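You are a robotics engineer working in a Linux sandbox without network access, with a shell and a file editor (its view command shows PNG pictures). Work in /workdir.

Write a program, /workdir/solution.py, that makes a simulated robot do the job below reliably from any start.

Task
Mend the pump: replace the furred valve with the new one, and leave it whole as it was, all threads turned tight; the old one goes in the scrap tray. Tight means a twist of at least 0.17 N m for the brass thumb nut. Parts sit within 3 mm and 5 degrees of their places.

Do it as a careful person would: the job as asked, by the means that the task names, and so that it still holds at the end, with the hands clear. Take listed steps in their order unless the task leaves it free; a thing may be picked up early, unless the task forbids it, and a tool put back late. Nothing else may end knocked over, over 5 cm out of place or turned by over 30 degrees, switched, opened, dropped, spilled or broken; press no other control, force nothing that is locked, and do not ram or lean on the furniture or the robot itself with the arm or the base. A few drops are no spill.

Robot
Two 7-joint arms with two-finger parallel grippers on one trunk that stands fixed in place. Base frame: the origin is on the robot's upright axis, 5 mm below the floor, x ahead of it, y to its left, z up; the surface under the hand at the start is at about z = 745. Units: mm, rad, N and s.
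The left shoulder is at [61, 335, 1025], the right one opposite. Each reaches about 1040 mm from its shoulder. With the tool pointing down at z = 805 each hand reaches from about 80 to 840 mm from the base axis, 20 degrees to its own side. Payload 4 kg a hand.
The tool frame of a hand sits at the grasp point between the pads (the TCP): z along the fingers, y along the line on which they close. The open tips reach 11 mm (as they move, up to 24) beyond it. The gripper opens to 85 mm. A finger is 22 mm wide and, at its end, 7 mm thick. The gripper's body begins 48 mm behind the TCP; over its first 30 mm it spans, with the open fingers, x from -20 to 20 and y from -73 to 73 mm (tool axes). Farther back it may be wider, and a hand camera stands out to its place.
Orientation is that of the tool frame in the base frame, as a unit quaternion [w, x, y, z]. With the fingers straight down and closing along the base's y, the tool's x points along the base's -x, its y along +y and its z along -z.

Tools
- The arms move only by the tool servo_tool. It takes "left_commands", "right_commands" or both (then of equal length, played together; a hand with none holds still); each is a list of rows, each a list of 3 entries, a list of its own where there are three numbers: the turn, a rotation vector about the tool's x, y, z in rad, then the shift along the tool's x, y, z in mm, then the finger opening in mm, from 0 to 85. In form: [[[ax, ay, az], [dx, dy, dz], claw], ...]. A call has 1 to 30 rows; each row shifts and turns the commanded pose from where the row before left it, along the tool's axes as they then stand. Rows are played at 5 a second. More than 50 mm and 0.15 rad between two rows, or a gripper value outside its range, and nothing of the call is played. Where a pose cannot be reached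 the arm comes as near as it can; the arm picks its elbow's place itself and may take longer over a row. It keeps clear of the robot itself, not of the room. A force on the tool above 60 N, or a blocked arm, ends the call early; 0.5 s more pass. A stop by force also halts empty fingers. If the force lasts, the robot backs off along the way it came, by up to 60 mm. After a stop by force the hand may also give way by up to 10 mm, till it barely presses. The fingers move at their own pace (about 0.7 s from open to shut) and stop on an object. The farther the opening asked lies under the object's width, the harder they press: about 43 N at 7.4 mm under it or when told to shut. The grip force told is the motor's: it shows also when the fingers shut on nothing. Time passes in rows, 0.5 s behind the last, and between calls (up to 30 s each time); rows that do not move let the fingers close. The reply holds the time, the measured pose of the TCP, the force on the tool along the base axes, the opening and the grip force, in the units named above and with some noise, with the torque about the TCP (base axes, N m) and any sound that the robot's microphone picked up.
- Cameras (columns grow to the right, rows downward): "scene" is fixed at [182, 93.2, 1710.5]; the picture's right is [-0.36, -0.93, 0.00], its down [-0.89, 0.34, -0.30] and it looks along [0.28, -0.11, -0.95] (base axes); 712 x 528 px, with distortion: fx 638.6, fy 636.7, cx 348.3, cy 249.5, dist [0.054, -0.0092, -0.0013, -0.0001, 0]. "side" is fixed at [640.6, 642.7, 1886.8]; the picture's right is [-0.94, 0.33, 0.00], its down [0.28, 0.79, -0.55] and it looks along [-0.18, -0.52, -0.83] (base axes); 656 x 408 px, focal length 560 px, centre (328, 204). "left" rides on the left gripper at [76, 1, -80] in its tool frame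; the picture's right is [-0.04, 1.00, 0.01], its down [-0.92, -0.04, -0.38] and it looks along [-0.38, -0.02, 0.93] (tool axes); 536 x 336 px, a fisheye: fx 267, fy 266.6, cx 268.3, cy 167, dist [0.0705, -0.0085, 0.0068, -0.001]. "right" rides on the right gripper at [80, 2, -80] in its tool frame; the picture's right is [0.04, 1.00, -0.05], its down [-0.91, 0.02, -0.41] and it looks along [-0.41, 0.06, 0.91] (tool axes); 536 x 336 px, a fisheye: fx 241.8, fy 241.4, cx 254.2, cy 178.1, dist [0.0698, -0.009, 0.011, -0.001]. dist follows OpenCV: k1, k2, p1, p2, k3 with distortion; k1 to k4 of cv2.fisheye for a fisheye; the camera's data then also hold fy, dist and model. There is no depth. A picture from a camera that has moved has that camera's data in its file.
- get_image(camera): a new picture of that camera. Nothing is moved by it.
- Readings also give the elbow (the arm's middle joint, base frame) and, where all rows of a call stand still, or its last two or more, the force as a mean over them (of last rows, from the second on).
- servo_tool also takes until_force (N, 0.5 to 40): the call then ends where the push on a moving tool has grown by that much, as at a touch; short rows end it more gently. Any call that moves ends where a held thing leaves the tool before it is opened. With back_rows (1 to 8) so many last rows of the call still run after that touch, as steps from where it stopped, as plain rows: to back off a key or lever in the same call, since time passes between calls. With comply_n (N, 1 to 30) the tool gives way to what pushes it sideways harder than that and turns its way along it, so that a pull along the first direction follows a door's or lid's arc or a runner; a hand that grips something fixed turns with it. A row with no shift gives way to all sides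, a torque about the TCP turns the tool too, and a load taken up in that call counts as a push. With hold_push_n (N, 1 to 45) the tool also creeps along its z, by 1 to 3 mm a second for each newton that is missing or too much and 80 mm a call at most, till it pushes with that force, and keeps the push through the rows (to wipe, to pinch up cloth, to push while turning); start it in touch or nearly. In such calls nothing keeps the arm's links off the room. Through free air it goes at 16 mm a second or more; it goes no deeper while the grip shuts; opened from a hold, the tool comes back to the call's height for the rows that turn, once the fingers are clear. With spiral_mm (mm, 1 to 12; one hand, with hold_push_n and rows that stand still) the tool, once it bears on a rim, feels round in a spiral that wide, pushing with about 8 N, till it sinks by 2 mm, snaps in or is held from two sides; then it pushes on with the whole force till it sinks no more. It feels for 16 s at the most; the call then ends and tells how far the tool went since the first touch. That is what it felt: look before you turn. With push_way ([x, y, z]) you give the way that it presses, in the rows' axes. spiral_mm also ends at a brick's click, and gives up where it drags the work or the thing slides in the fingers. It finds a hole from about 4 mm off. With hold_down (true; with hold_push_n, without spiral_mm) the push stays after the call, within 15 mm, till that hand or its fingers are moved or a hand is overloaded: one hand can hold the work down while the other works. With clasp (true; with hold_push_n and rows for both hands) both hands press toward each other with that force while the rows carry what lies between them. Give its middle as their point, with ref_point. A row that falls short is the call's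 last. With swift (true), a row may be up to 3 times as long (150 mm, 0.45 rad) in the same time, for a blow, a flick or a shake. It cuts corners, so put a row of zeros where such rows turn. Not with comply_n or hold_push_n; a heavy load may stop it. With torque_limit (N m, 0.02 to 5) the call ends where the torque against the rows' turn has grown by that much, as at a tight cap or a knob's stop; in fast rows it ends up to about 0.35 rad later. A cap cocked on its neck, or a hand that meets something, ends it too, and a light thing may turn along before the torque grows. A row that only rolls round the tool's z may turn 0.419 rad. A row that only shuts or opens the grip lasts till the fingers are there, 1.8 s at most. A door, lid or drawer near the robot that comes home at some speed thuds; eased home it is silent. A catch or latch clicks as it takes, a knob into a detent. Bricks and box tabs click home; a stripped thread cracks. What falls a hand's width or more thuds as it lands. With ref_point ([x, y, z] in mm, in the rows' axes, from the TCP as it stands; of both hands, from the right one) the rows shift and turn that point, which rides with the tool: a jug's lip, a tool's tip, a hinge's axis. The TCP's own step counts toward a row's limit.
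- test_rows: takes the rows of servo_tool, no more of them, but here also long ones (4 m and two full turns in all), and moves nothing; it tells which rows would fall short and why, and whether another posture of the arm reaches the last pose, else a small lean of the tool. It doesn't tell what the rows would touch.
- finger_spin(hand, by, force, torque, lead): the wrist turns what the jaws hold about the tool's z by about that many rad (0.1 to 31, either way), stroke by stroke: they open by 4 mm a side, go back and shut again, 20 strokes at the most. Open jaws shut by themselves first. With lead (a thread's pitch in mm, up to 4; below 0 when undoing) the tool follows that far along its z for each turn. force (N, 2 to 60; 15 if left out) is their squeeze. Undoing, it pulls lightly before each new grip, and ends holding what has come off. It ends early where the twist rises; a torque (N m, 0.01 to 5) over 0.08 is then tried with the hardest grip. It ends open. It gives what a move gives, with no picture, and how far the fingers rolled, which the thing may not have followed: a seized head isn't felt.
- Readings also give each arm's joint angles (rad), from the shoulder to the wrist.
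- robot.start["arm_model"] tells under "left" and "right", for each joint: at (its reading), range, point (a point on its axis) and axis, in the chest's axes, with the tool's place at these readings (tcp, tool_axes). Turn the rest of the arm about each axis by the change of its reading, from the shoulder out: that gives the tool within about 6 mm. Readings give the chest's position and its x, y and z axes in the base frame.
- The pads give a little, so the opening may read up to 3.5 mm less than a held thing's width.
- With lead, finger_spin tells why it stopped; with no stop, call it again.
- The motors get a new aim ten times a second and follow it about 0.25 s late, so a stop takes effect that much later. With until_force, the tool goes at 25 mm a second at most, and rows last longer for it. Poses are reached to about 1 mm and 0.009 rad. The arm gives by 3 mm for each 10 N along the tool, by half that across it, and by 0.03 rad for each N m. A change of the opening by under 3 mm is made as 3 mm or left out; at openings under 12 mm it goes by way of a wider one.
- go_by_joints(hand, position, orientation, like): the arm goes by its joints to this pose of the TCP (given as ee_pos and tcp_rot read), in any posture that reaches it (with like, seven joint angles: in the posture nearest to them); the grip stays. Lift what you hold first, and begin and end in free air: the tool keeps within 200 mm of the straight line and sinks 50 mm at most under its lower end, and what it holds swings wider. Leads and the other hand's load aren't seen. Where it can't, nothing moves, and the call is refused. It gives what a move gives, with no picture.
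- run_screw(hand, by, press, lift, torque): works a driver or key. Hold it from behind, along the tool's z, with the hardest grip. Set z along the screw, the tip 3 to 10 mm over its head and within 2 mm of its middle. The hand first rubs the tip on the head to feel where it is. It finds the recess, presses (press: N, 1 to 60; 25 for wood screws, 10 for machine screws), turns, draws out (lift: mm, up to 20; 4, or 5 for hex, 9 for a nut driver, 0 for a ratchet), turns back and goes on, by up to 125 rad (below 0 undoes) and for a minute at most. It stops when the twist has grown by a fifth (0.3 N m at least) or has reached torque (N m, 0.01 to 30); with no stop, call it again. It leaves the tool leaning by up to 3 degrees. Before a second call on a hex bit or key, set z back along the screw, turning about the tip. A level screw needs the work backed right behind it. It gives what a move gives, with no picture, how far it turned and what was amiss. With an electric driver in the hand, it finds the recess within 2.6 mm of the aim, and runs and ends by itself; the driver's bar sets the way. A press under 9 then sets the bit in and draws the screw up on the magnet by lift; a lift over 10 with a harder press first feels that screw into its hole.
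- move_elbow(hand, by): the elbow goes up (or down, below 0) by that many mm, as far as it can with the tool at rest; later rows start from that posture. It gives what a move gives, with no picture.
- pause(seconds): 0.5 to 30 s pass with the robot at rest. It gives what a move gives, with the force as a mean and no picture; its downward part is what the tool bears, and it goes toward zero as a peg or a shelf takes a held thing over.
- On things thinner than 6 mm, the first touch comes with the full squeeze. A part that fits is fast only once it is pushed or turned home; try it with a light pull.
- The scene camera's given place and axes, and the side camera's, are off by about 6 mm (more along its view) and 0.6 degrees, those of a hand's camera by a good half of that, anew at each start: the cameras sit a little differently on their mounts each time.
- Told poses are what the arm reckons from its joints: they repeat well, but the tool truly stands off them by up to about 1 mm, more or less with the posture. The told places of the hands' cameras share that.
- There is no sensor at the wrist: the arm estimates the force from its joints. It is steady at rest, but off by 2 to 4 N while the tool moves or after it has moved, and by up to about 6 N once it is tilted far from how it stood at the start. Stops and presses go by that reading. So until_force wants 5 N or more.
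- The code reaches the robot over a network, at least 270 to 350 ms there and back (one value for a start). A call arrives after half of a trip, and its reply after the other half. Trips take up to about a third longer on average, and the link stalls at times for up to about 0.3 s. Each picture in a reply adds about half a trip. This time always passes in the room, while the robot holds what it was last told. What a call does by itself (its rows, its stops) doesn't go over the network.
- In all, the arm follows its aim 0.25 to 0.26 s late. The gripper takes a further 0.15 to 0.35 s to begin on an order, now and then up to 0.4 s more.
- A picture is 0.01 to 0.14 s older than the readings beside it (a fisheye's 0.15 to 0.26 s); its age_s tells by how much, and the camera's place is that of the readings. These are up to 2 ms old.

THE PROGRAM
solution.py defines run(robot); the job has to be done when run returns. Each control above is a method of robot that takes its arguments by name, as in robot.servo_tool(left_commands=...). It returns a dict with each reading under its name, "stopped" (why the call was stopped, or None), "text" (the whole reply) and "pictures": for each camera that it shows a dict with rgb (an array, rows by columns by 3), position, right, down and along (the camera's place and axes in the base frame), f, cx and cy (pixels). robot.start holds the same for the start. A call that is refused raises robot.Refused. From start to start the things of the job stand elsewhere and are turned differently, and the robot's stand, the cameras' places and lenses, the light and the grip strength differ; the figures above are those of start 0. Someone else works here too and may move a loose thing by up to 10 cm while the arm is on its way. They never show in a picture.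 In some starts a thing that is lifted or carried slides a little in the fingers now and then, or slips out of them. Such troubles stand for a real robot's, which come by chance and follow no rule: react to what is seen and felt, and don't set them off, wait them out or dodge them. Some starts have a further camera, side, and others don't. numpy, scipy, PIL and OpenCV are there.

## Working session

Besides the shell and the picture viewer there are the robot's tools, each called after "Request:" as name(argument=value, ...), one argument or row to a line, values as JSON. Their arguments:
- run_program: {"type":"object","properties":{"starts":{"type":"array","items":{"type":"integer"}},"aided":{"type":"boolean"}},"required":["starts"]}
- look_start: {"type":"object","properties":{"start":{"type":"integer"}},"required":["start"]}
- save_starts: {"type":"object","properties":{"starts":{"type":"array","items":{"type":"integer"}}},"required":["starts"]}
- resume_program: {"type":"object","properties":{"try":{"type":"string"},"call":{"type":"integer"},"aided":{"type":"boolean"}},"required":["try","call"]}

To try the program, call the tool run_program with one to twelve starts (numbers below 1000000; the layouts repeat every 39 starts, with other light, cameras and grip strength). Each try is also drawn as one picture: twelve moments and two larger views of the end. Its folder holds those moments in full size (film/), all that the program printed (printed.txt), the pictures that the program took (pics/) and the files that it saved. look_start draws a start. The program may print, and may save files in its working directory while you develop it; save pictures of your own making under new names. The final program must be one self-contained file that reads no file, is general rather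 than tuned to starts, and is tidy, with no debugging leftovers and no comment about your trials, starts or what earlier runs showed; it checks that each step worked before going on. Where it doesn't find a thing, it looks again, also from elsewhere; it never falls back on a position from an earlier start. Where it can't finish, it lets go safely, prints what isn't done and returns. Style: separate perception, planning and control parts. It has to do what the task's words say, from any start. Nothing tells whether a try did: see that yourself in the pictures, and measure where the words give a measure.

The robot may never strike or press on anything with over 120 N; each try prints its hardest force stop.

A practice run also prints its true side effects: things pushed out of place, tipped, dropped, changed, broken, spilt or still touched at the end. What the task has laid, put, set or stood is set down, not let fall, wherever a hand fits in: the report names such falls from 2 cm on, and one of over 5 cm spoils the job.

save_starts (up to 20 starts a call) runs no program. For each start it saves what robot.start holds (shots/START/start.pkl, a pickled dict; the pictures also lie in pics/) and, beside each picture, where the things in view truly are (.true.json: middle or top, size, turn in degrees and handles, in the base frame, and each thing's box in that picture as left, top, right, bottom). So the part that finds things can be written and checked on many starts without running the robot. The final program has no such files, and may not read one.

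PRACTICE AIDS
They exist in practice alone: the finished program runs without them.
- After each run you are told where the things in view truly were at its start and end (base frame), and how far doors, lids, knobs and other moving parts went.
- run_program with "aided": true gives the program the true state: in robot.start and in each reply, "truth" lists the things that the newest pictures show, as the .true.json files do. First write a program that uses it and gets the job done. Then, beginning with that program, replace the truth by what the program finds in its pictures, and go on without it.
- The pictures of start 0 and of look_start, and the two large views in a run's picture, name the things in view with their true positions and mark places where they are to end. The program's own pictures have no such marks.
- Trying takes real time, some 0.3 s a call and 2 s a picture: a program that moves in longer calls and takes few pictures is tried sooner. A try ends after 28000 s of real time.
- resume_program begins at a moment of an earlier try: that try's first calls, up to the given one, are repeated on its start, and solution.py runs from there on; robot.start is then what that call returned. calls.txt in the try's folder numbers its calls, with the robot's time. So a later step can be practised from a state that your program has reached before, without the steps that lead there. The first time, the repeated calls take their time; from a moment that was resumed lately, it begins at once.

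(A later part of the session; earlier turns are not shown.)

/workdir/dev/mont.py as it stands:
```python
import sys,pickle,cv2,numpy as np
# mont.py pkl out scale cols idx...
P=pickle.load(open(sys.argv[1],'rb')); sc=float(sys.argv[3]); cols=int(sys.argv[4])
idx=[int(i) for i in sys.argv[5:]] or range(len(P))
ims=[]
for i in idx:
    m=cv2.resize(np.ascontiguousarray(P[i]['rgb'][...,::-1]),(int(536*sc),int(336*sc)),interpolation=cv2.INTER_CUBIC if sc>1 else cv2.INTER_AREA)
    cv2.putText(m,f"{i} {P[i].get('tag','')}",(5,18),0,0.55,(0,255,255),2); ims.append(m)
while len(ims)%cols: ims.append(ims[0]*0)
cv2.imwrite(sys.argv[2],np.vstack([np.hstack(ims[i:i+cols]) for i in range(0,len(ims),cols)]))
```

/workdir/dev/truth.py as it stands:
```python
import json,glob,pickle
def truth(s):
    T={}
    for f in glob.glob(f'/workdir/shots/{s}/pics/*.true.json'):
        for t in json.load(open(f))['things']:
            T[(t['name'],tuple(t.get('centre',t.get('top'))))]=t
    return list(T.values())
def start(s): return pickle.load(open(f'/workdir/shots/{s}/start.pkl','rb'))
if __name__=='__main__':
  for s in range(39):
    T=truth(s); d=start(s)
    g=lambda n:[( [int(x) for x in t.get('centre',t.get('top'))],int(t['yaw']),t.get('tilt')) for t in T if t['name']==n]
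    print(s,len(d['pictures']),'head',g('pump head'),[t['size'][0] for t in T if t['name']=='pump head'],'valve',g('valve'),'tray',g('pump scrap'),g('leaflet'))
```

View /workdir/dev/m0.png

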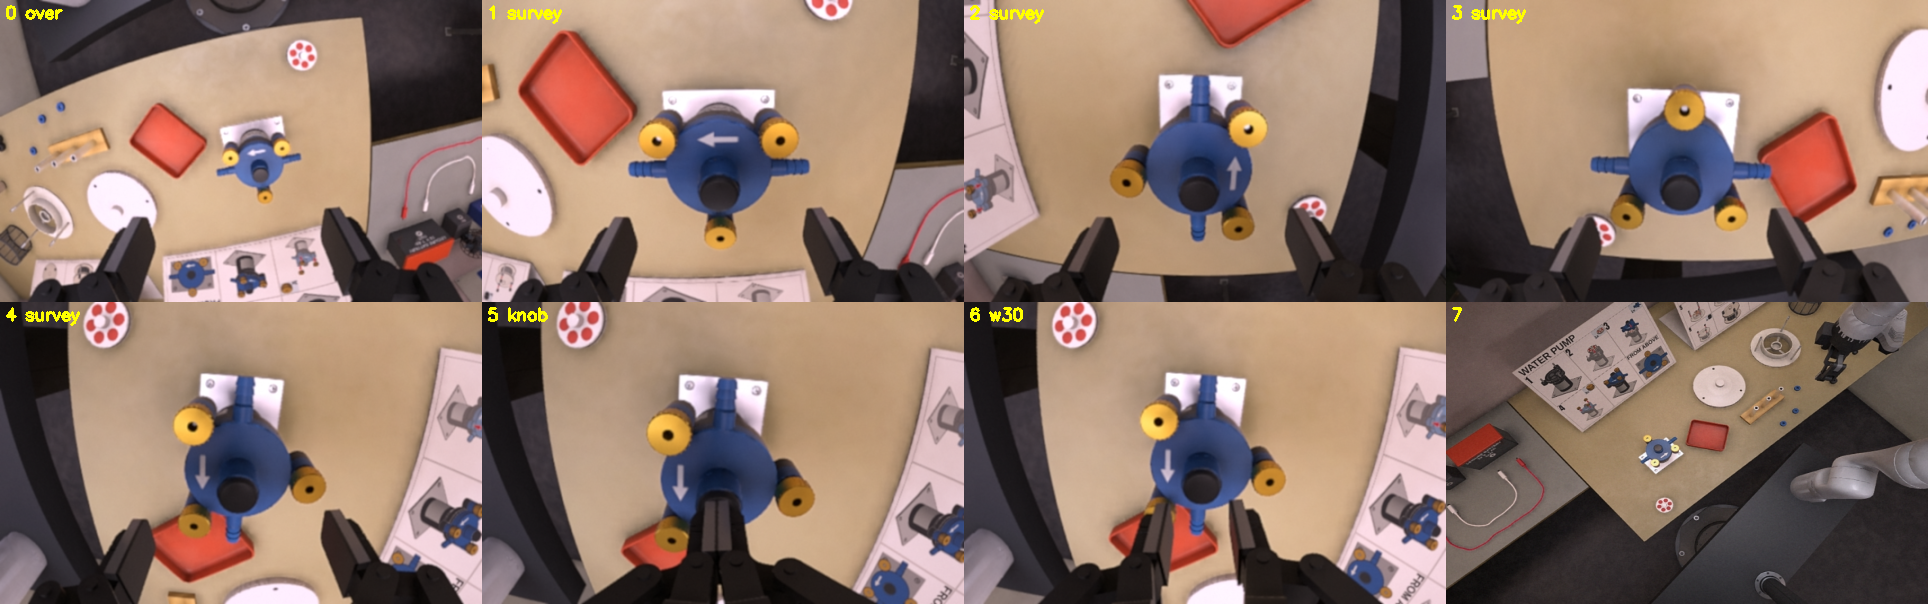

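View /workdir/dev/m1.png

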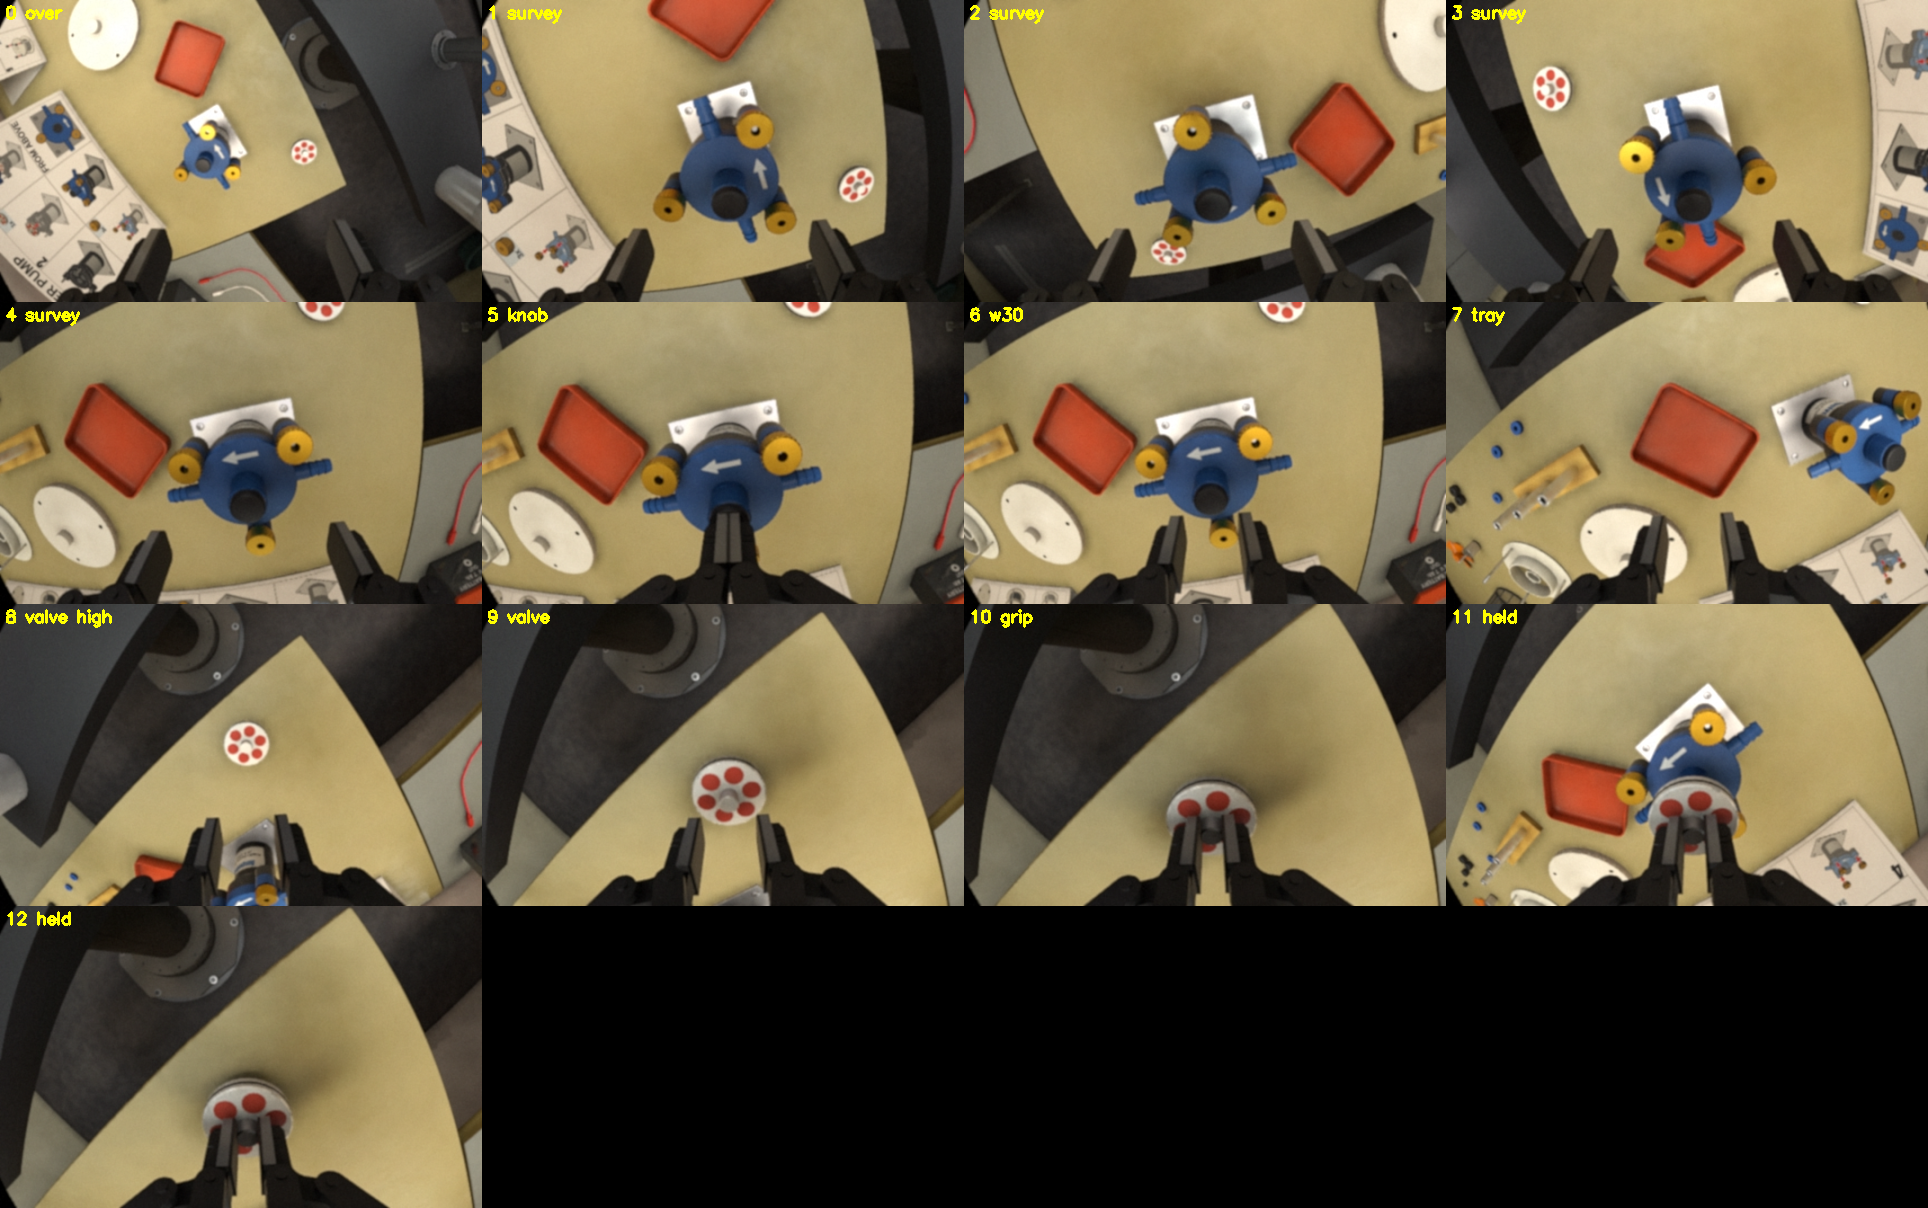

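```bash
cd /workdir && python3 dev/mont.py runs/009_start0/left_pics.pkl dev/m0.png 0.9 4; python3 dev/mont.py runs/010_start0/left_pics.pkl dev/m1.png 0.9 4; python3 -c "
import pickle
P=pickle.load(open('runs/013_start7/right_pics.pkl','rb'))[1]
print({k:v for k,v in P.items() if k not in('rgb','truth')})
for t in P['truth']: print(t)
"
```

```text
{'position': array([ 436.5, -212.8,  988.8]), 'right': array([-0.8943,  0.4473,  0.014 ]), 'down': array([0.4233, 0.8353, 0.3509]), 'along': array([ 0.1453,  0.3197, -0.9363]), 'f': 253.1, 'cx': 277.5, 'cy': 166.6, 'fy': 252.7, 'dist': array([ 0.0431,  0.0124,  0.0091, -0.001 ]), 'model': 'fisheye', 'age_s': 0.182, 'tip': array([ 473.78034906, -135.80656472,  883.50048014]), 'R': array([[-0.38820135, -0.9215611 , -0.00498546],
       [-0.9215731 ,  0.38818535,  0.00389314],
       [-0.00165248,  0.00610578, -0.99997999]]), 'tag': 'survey', 'cam': 'right', 'w': 85.1, 'q': [0.668, 0.503, 0.349, 1.691, -0.206, 0.986, -2.213]}
{'name': 'valve', 'centre': [347.0, -7.0, 746.0], 'size': [53.0, 53.0, 23.0], 'yaw': 179.0, 'tilt': 0, 'foot_top_z': [735.0, 758.0]}
{'name': 'pump head', 'centre': [483.0, -138.0, 846.0], 'size': [132.0, 98.0, 43.0], 'yaw': -98.0, 'tilt': 0, 'foot_top_z': [824.0, 868.0]}
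{'name': 'brass thumb nut', 'centre': [520.0, -143.0, 846.0], 'size': [23.0, 23.0, 14.0], 'yaw': 122.0, 'tilt': 0, 'foot_top_z': [839.0, 853.0]}
{'name': 'brass thumb nut', 'centre': [451.0, -96.0, 847.0], 'size': [23.0, 23.0, 14.0], 'yaw': -78.0, 'tilt': 0, 'foot_top_z': [840.0, 854.0]}
{'name': 'brass thumb nut', 'centre': [440.0, -169.0, 845.0], 'size': [23.0, 23.0, 14.0], 'yaw': -98.0, 'tilt': 0, 'foot_top_z': [838.0, 852.0]}
{'name': 'pump scrap', 'top': [410.0, -286.0, 739.0], 'size': [94.0, 117.0], 'yaw': -62.0}
{'name': 'scrap tray', 'centre': [410.0, -286.0, 747.0], 'size': [100.0, 122.0, 24.0], 'yaw': -62.0, 'tilt': 0, 'foot_top_z': [735.0, 759.0]}
{'name': 'spacer tube', 'centre': [354.0, -437.0, 786.0], 'size': [15.0, 15.0, 77.0], 'yaw': -97.0, 'tilt': 0, 'foot_top_z': [748.0, 825.0]}
{'name': 'leaflet', 'centre': [796.0, -257.0, 866.0], 'size': [415.0, 190.0, 262.0], 'yaw': -96.0, 'tilt': 0, 'foot_top_z': [735.0, 997.0]}
{'name': 'vent dome', 'centre': [506.0, -464.0, 757.0], 'size': [171.0, 171.0, 43.0], 'yaw': -125.0, 'tilt': 0, 'foot_top_z': [735.0, 778.0]}
{'name': 'spacer tube', 'centre': [347.0, -490.0, 786.0], 'size': [15.0, 15.0, 77.0], 'yaw': -97.0, 'tilt': 0, 'foot_top_z': [748.0, 825.0]}
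{'name': 'spacer holder', 'centre': [347.0, -490.0, 749.0], 'size': [159.0, 47.0, 28.0], 'yaw': -97.0, 'tilt': 0, 'foot_top_z': [735.0, 763.0]}
{'name': 'sealing washer', 'centre': [256.0, -481.0, 739.0], 'size': [20.0, 20.0, 8.0], 'yaw': -111.0, 'tilt': 0, 'foot_top_z': [735.0, 743.0]}
{'name': 'spacer tube', 'centre': [341.0, -542.0, 786.0], 'size': [15.0, 15.0, 77.0], 'yaw': -97.0, 'tilt': 0, 'foot_top_z': [748.0, 825.0]}
```

View /workdir/dev/m0.png

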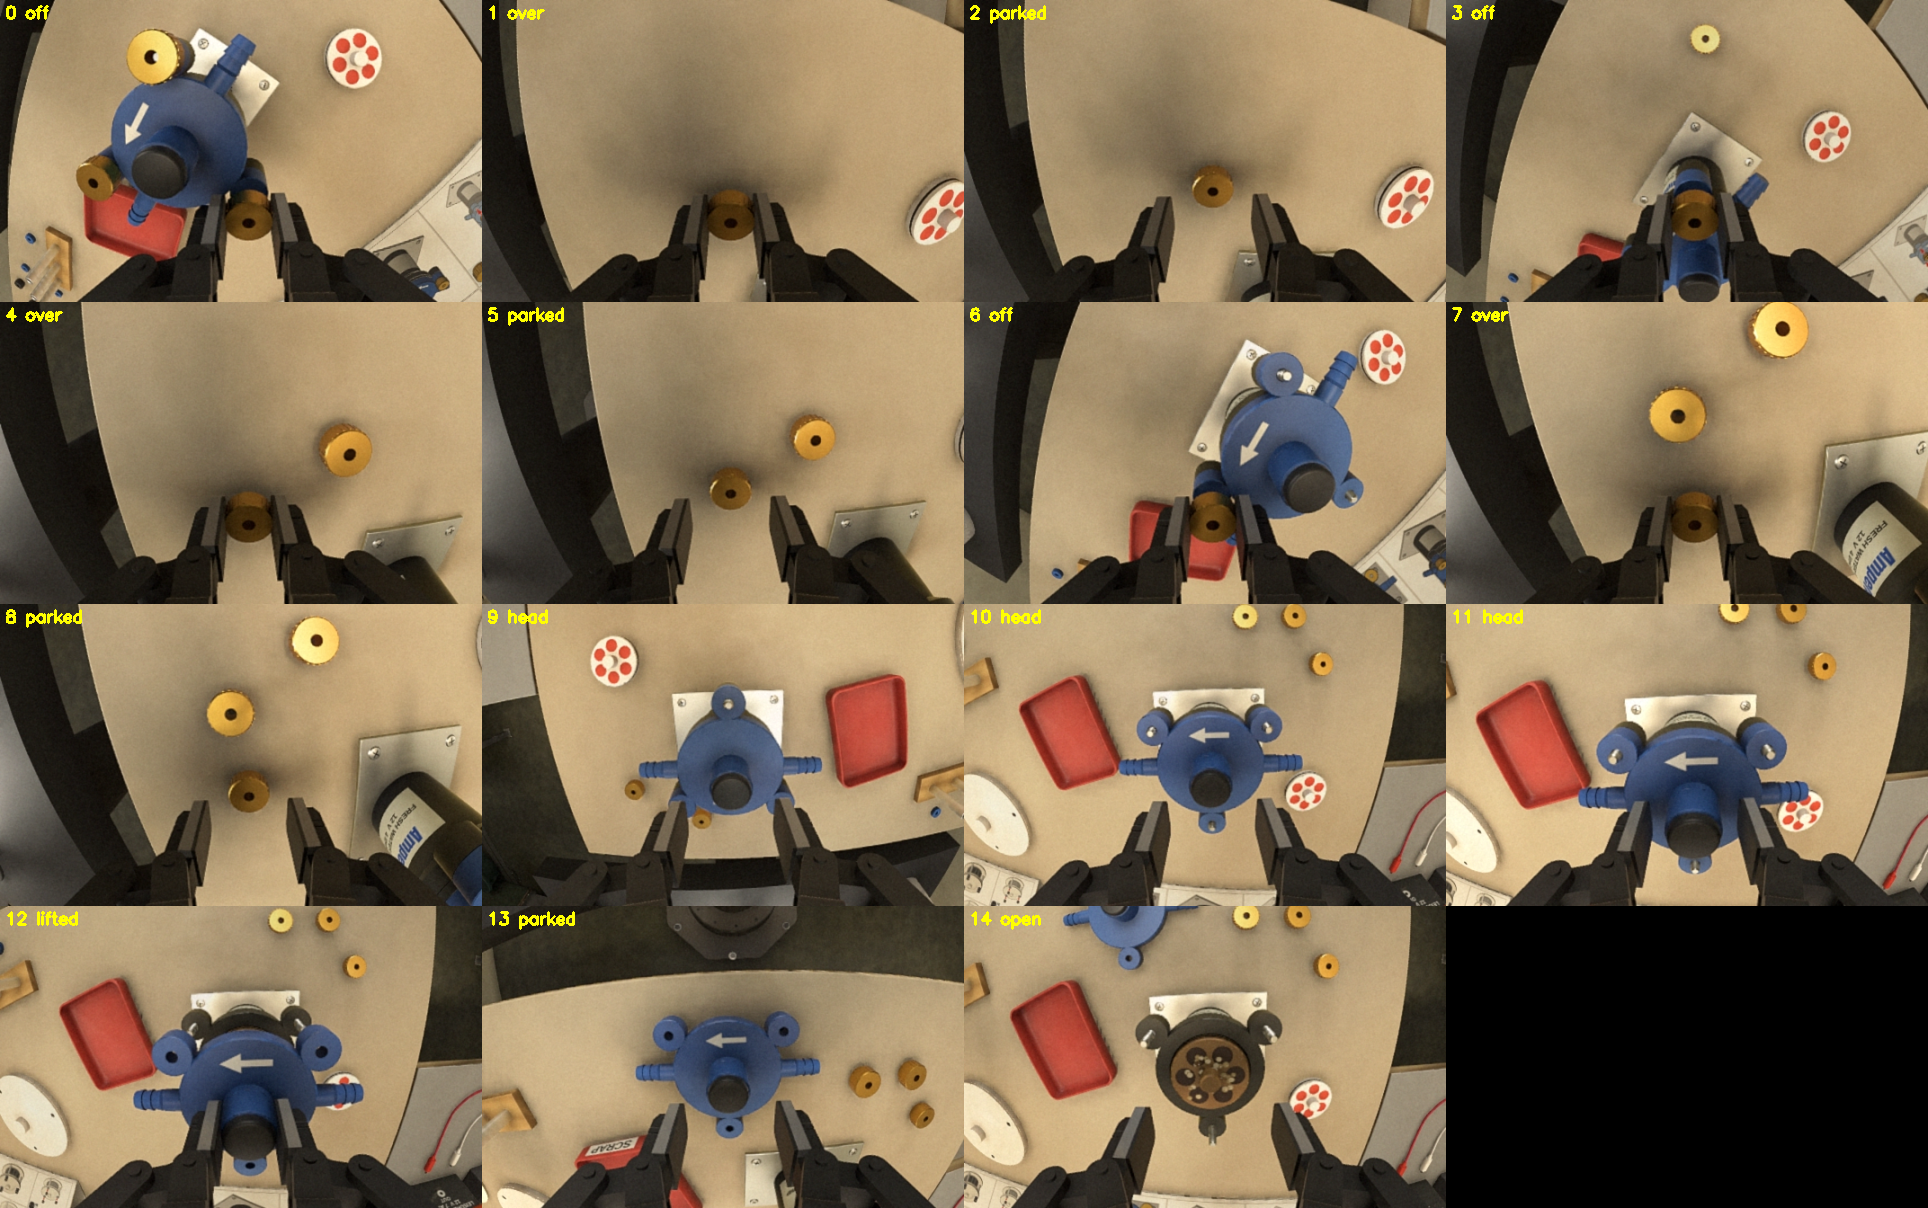

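View /workdir/dev/m1.png

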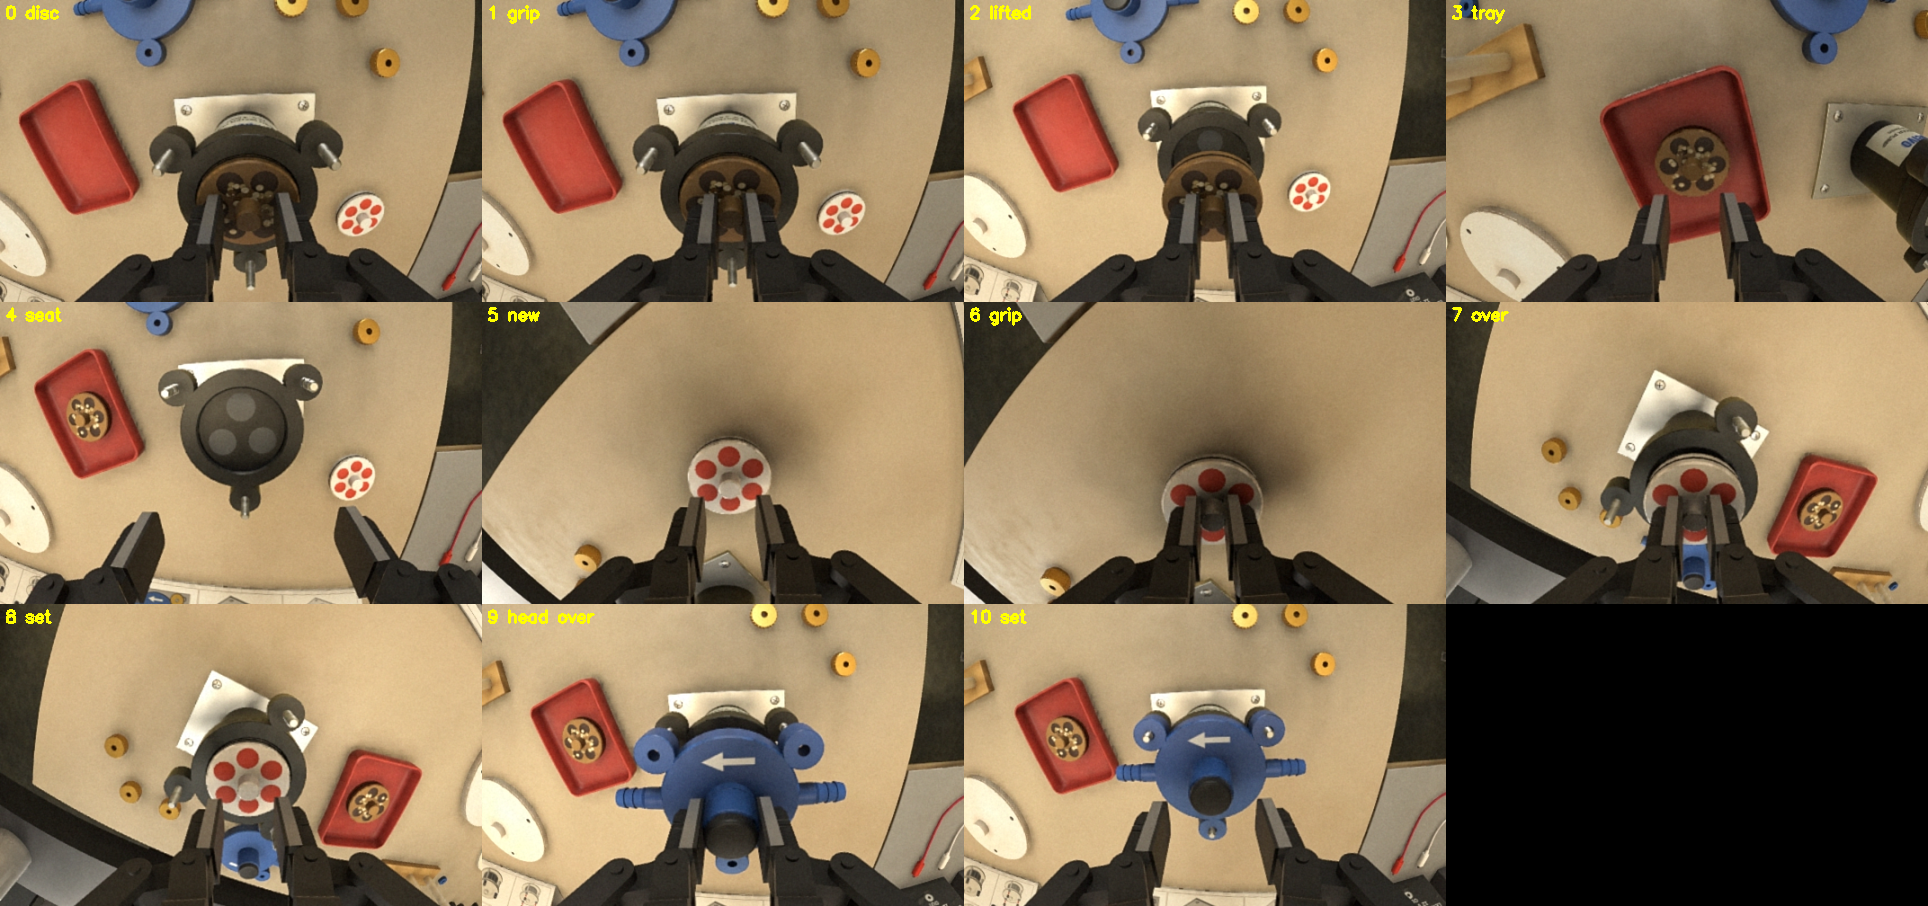

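```bash
mkdir -p /workdir/src && cd /workdir && cat > dev/v0.py <<'EOF'
import math, pickle, glob
import cv2, numpy as np
from scipy.spatial.transform import Rotation
np.set_printoptions(precision=2, suppress=True, linewidth=200)
class View:
    def __init__(s,P):
        s.P=P; s.rgb=P['rgb'].astype(np.float32); s.position=np.array(P['position'],float)
        s.axes=np.column_stack([P['right'],P['down'],P['along']])
        s.f=np.array([P['f'],P.get('fy',P['f'])]); s.c=np.array([P['cx'],P['cy']])-0.5
        s.k=np.array(P.get('dist',np.zeros(5)),float); s.fish=P.get('model')=='fisheye'
    def project(s,pts):
        x,y,z=np.moveaxis((pts-s.position)@s.axes,-1,0); k=s.k
        if s.fish:
            r=np.hypot(x,y)+1e-9; t=np.arctan2(r,z); t2=t*t
            d=t*(1+t2*(k[0]+t2*(k[1]+t2*(k[2]+t2*k[3]))))/r; u,v=x*d,y*d
        else:
            z=np.maximum(z,1); x,y=x/z,y/z; r2=np.minimum(x*x+y*y,1.5)
            d=1+r2*(k[0]+r2*(k[1]+r2*k[4])); u=x*d+2*k[2]*x*y+k[3]*(r2+2*x*x); v=y*d+k[2]*(r2+2*y*y)+2*k[3]*x*y
        return np.stack([u,v],-1)*s.f+s.c
    def ortho(s,c,half,res):
        n=int(half/res); a=np.arange(-n,n+1)*res
        X,Y=np.meshgrid(c[0]+a,c[1]+a,indexing='ij'); uv=s.project(np.stack([X,Y,X*0+c[2]],-1)).astype(np.float32)
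        return cv2.remap(s.rgb,uv,None,cv2.INTER_CUBIC)
S=[13,20,36,19,28,7,8,21,3,6,24,30]
def load(s,side): return pickle.load(open(f'/workdir/runs/013_start{s}/{side}_pics.pkl','rb'))
def things(P,n): return [t for t in P['truth'] if t['name']==n]
def save(name,ims,cols):
    ims=[np.clip(i,0,255).astype(np.uint8) for i in ims]
    while len(ims)%cols: ims.append(ims[0]*0)
    cv2.imwrite(name,np.vstack([np.hstack(ims[i:i+cols]) for i in range(0,len(ims),cols)])[...,::-1])
EOF
cat > dev/t1.py <<'EOF'
from v0 import *
ims=[]
for s in S:
    for side in ('left','right'):
        Ps=[P for P in load(s,side) if P['tag']=='survey']
        for P in Ps[:4:2] if side=='left' else Ps[1:4]:
            V=View(P); N=things(P,'brass thumb nut')
            for t in N: ims.append(V.ortho([*t['centre'][:2],t['foot_top_z'][1]],18,0.4))
            for _ in range(3-len(N)): ims.append(ims[0]*0)
            N=np.array([t['centre'] for t in things(Ps[0],'brass thumb nut')]); A=np.c_[2*N[:,:2],np.ones(3)]; ax=np.linalg.solve(A,(N[:,:2]**2).sum(1))[:2]
            ims.append(V.ortho([*ax,things(P,'pump head')[0]['foot_top_z'][1]],18,0.4))
save('/workdir/dev/m0.png',ims,20)
EOF
cd dev && python3 t1.py
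```

```text
(no output)
```

View /workdir/dev/m0.png

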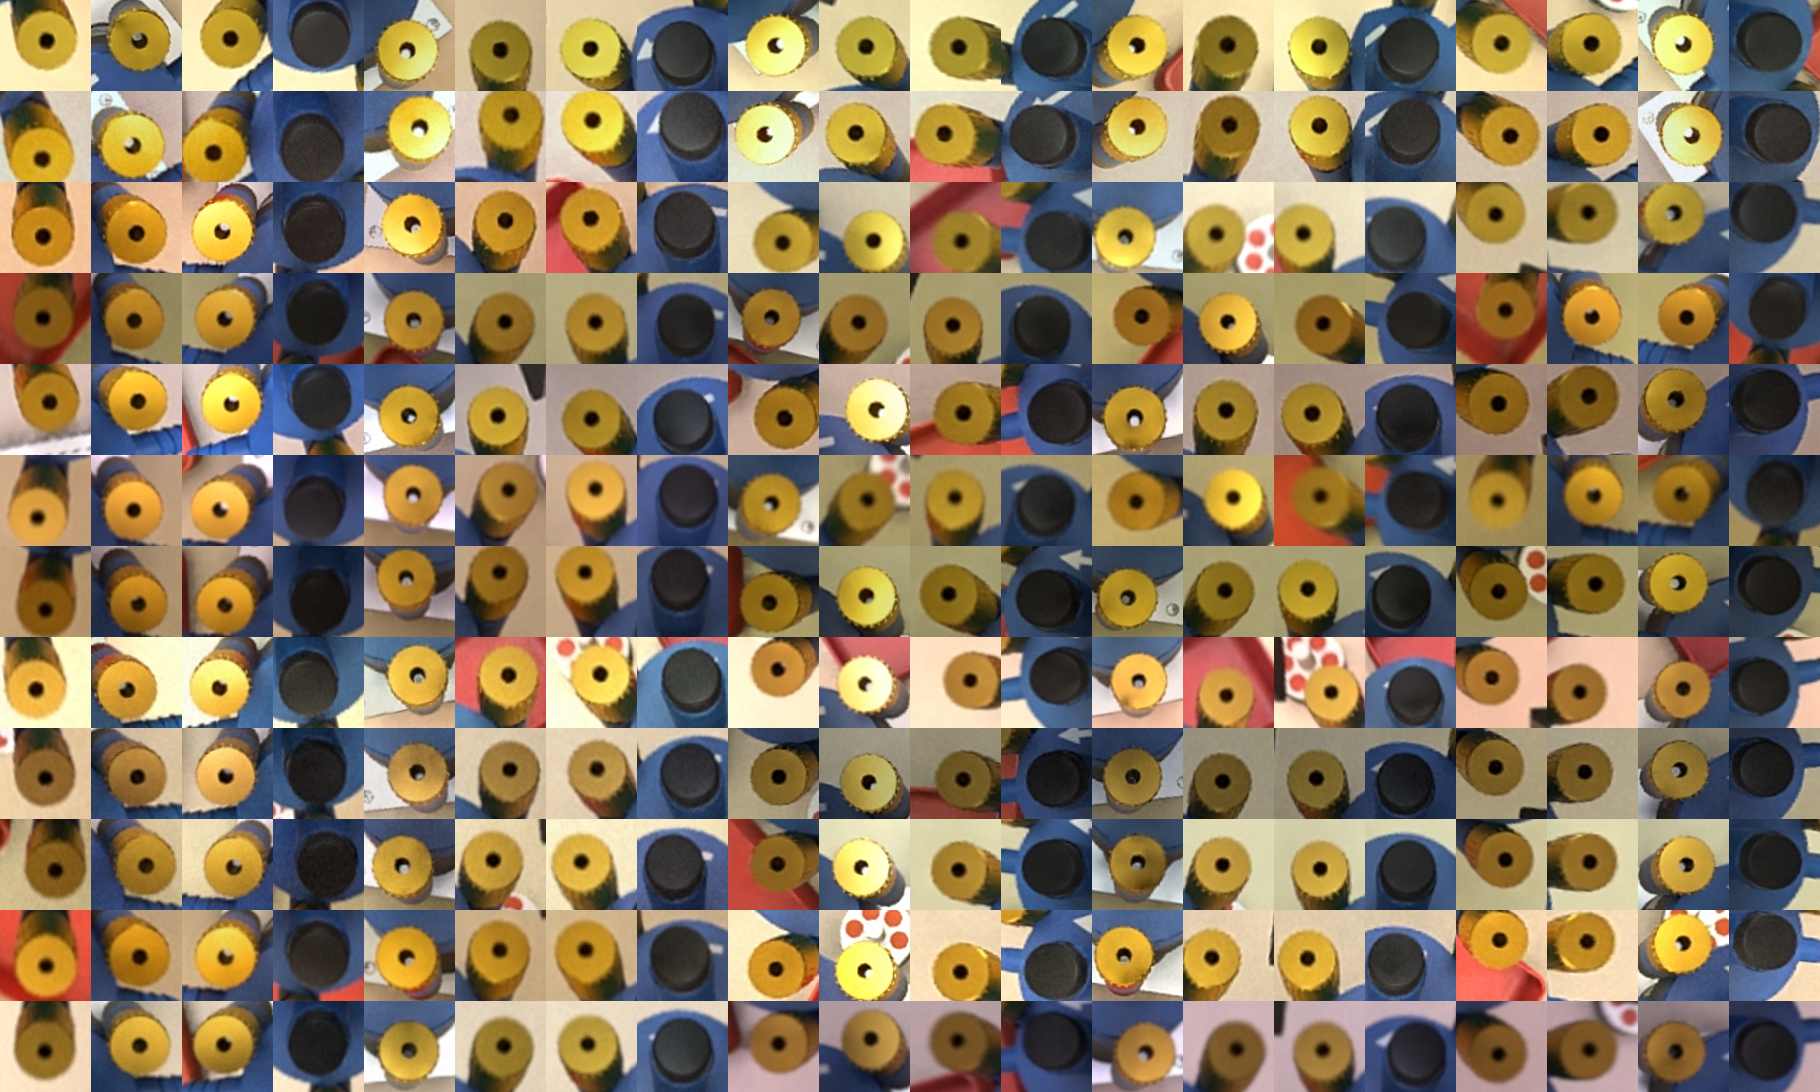

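```bash
cd /workdir && cat > dev/t2.py <<'EOF'
from v0 import *
from truth import truth,start
ims=[]
for s in range(0,39,1):
    T=truth(s); d=start(s)
    g=lambda n:[t for t in T if t['name']==n]
    V=View(d['pictures']['scene'])
    h=g('pump head')[0]; v=g('valve')[0]; t=g('scrap tray')[0]
    ims.append(np.hstack([V.ortho([*h['centre'][:2],h['foot_top_z'][1]-25],85,1.2),V.ortho([*v['centre'][:2],v['foot_top_z'][0]+11],42.5,0.6),V.ortho([*t['centre'][:2],t['foot_top_z'][0]+20],85,1.2)]))
save('/workdir/dev/m0.png',ims,4)
P=pickle.load(open('/workdir/runs/009_start0/left_pics.pkl','rb')); Q=pickle.load(open('/workdir/runs/010_start0/left_pics.pkl','rb'))
ims=[View(P[13]).ortho([310,-50,745+13.3],80,0.3),View(P[10]).ortho([444.8,16.4,850.3],80,0.3),View(P[12]).ortho([444.8,16.4,P[12]['tip'][2]-7.7],80,0.3),View(Q[5]).ortho([534,131,756.4],40,0.15),View(Q[6]).ortho([534,131,756.4],40,0.15),View(Q[3]).ortho([435,-149,760.4],40,0.15)]
save('/workdir/dev/m1.png',ims,3)
EOF
cd dev && python3 t2.py
```

```text
Traceback (most recent call last):
  File "/workdir/dev/t2.py", line 8, in <module>
    h=g('pump head')[0]; v=g('valve')[0]; t=g('scrap tray')[0]
                                            ~~~~~~~~~~~~~~~^^^
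IndexError: list index out of range
```

View /workdir/dev/m0.png

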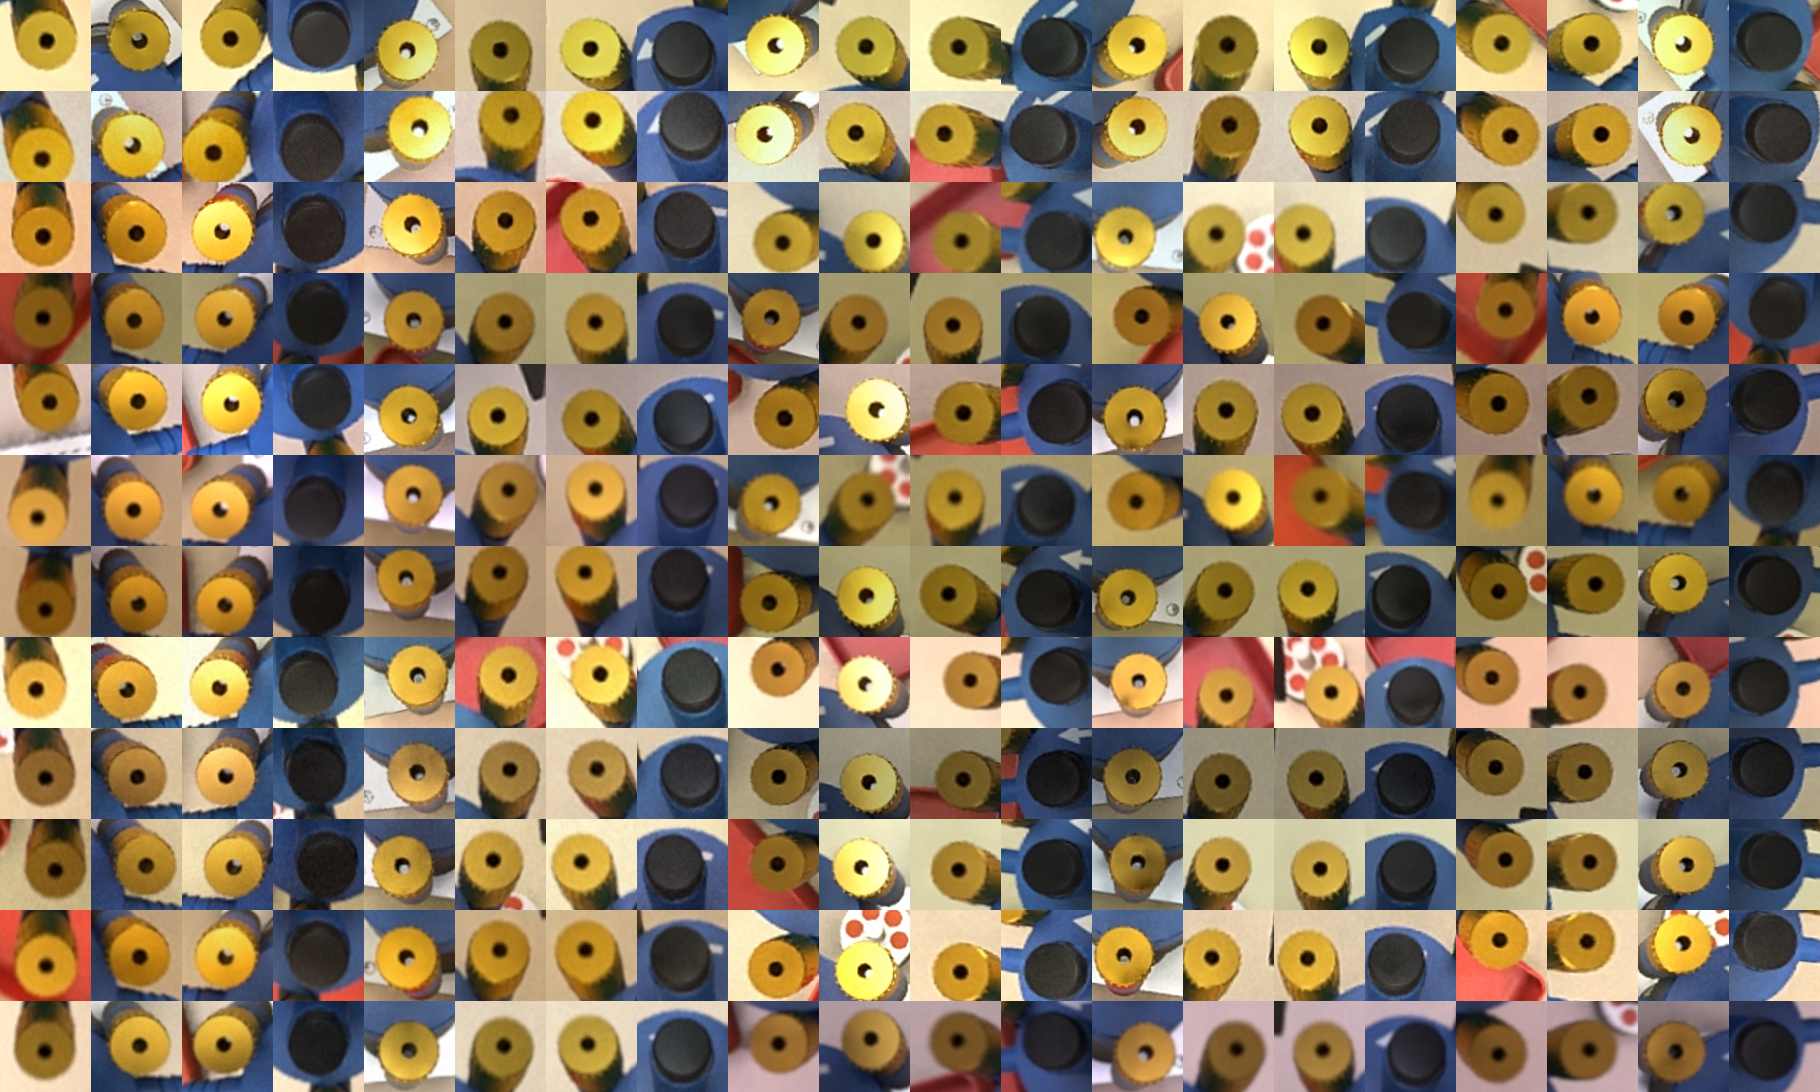

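View /workdir/dev/m1.png

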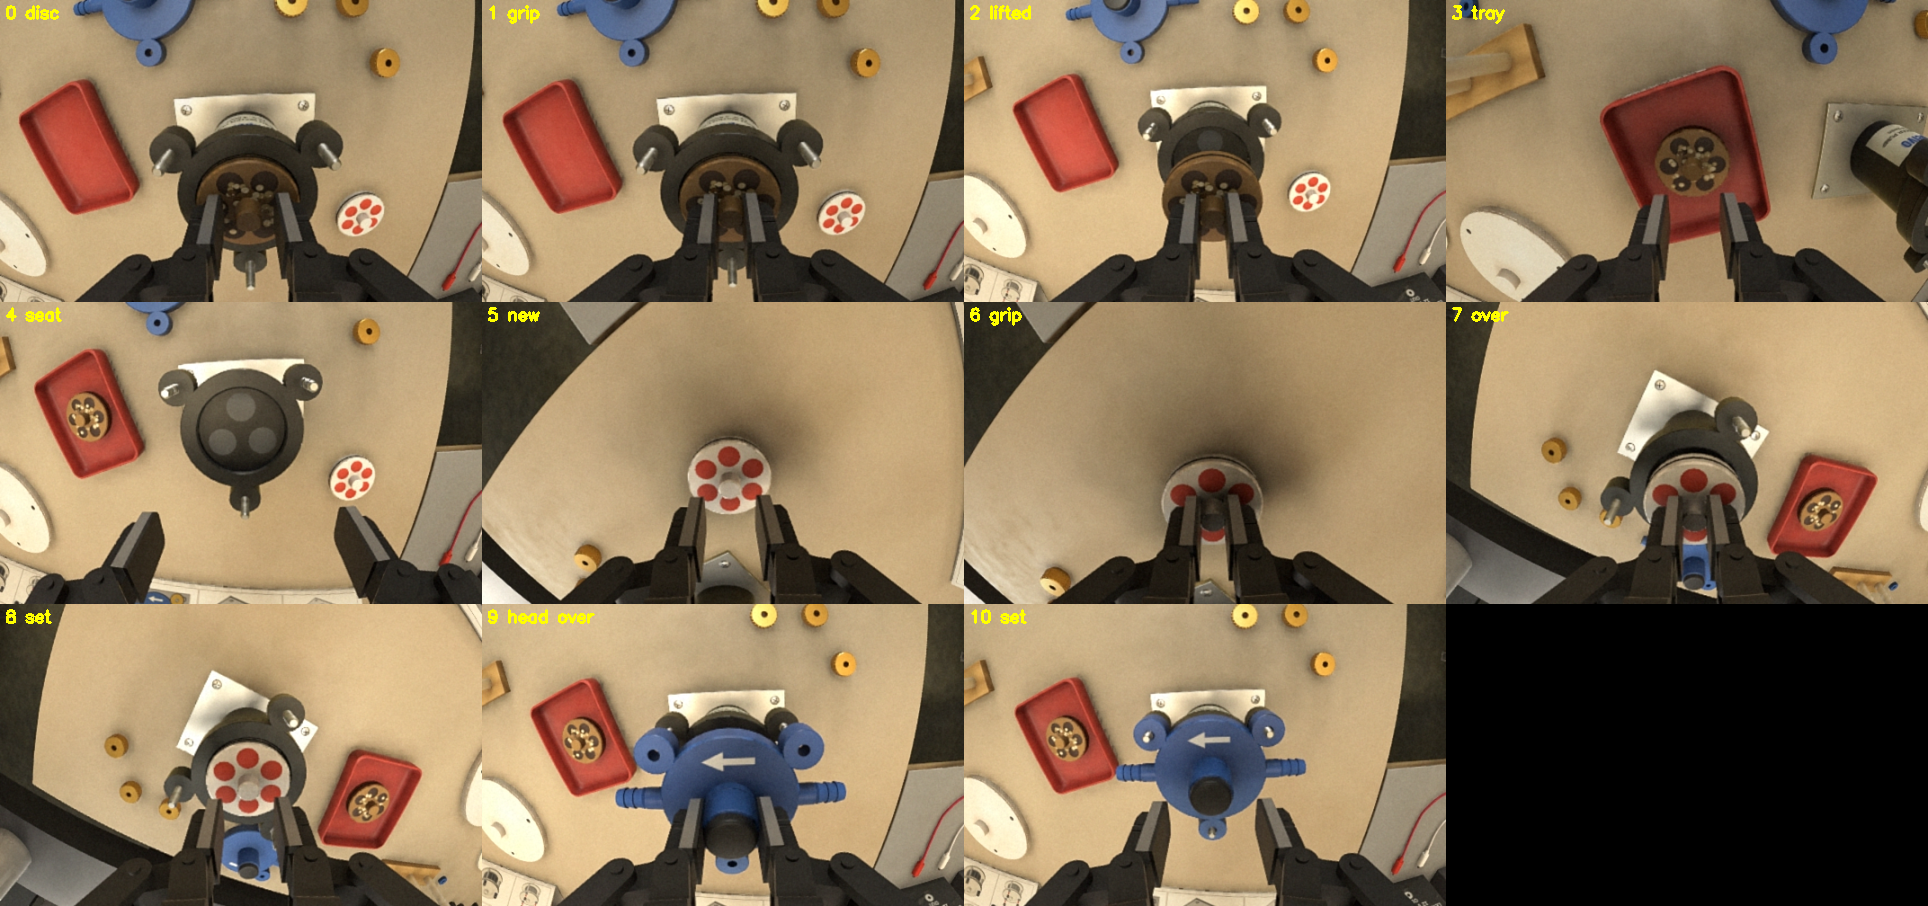

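```bash
cd /workdir/dev && sed -i "s/t=g('scrap tray')\[0\]/t=g('pump scrap')[0]/; s/\[\*t\['centre'\]\[:2\],t\['foot_top_z'\]\[0\]+20\]/[*t['top'][:2],t['top'][2]+16]/" t2.py && python3 t2.py && python3 -c "
import cv2,numpy as np
a=cv2.imread('m0.png'); print(a.shape)
b=cv2.imread('m1.png'); print(b.shape)"
```

```text
(1410, 1692, 3)
(1066, 1599, 3)
```

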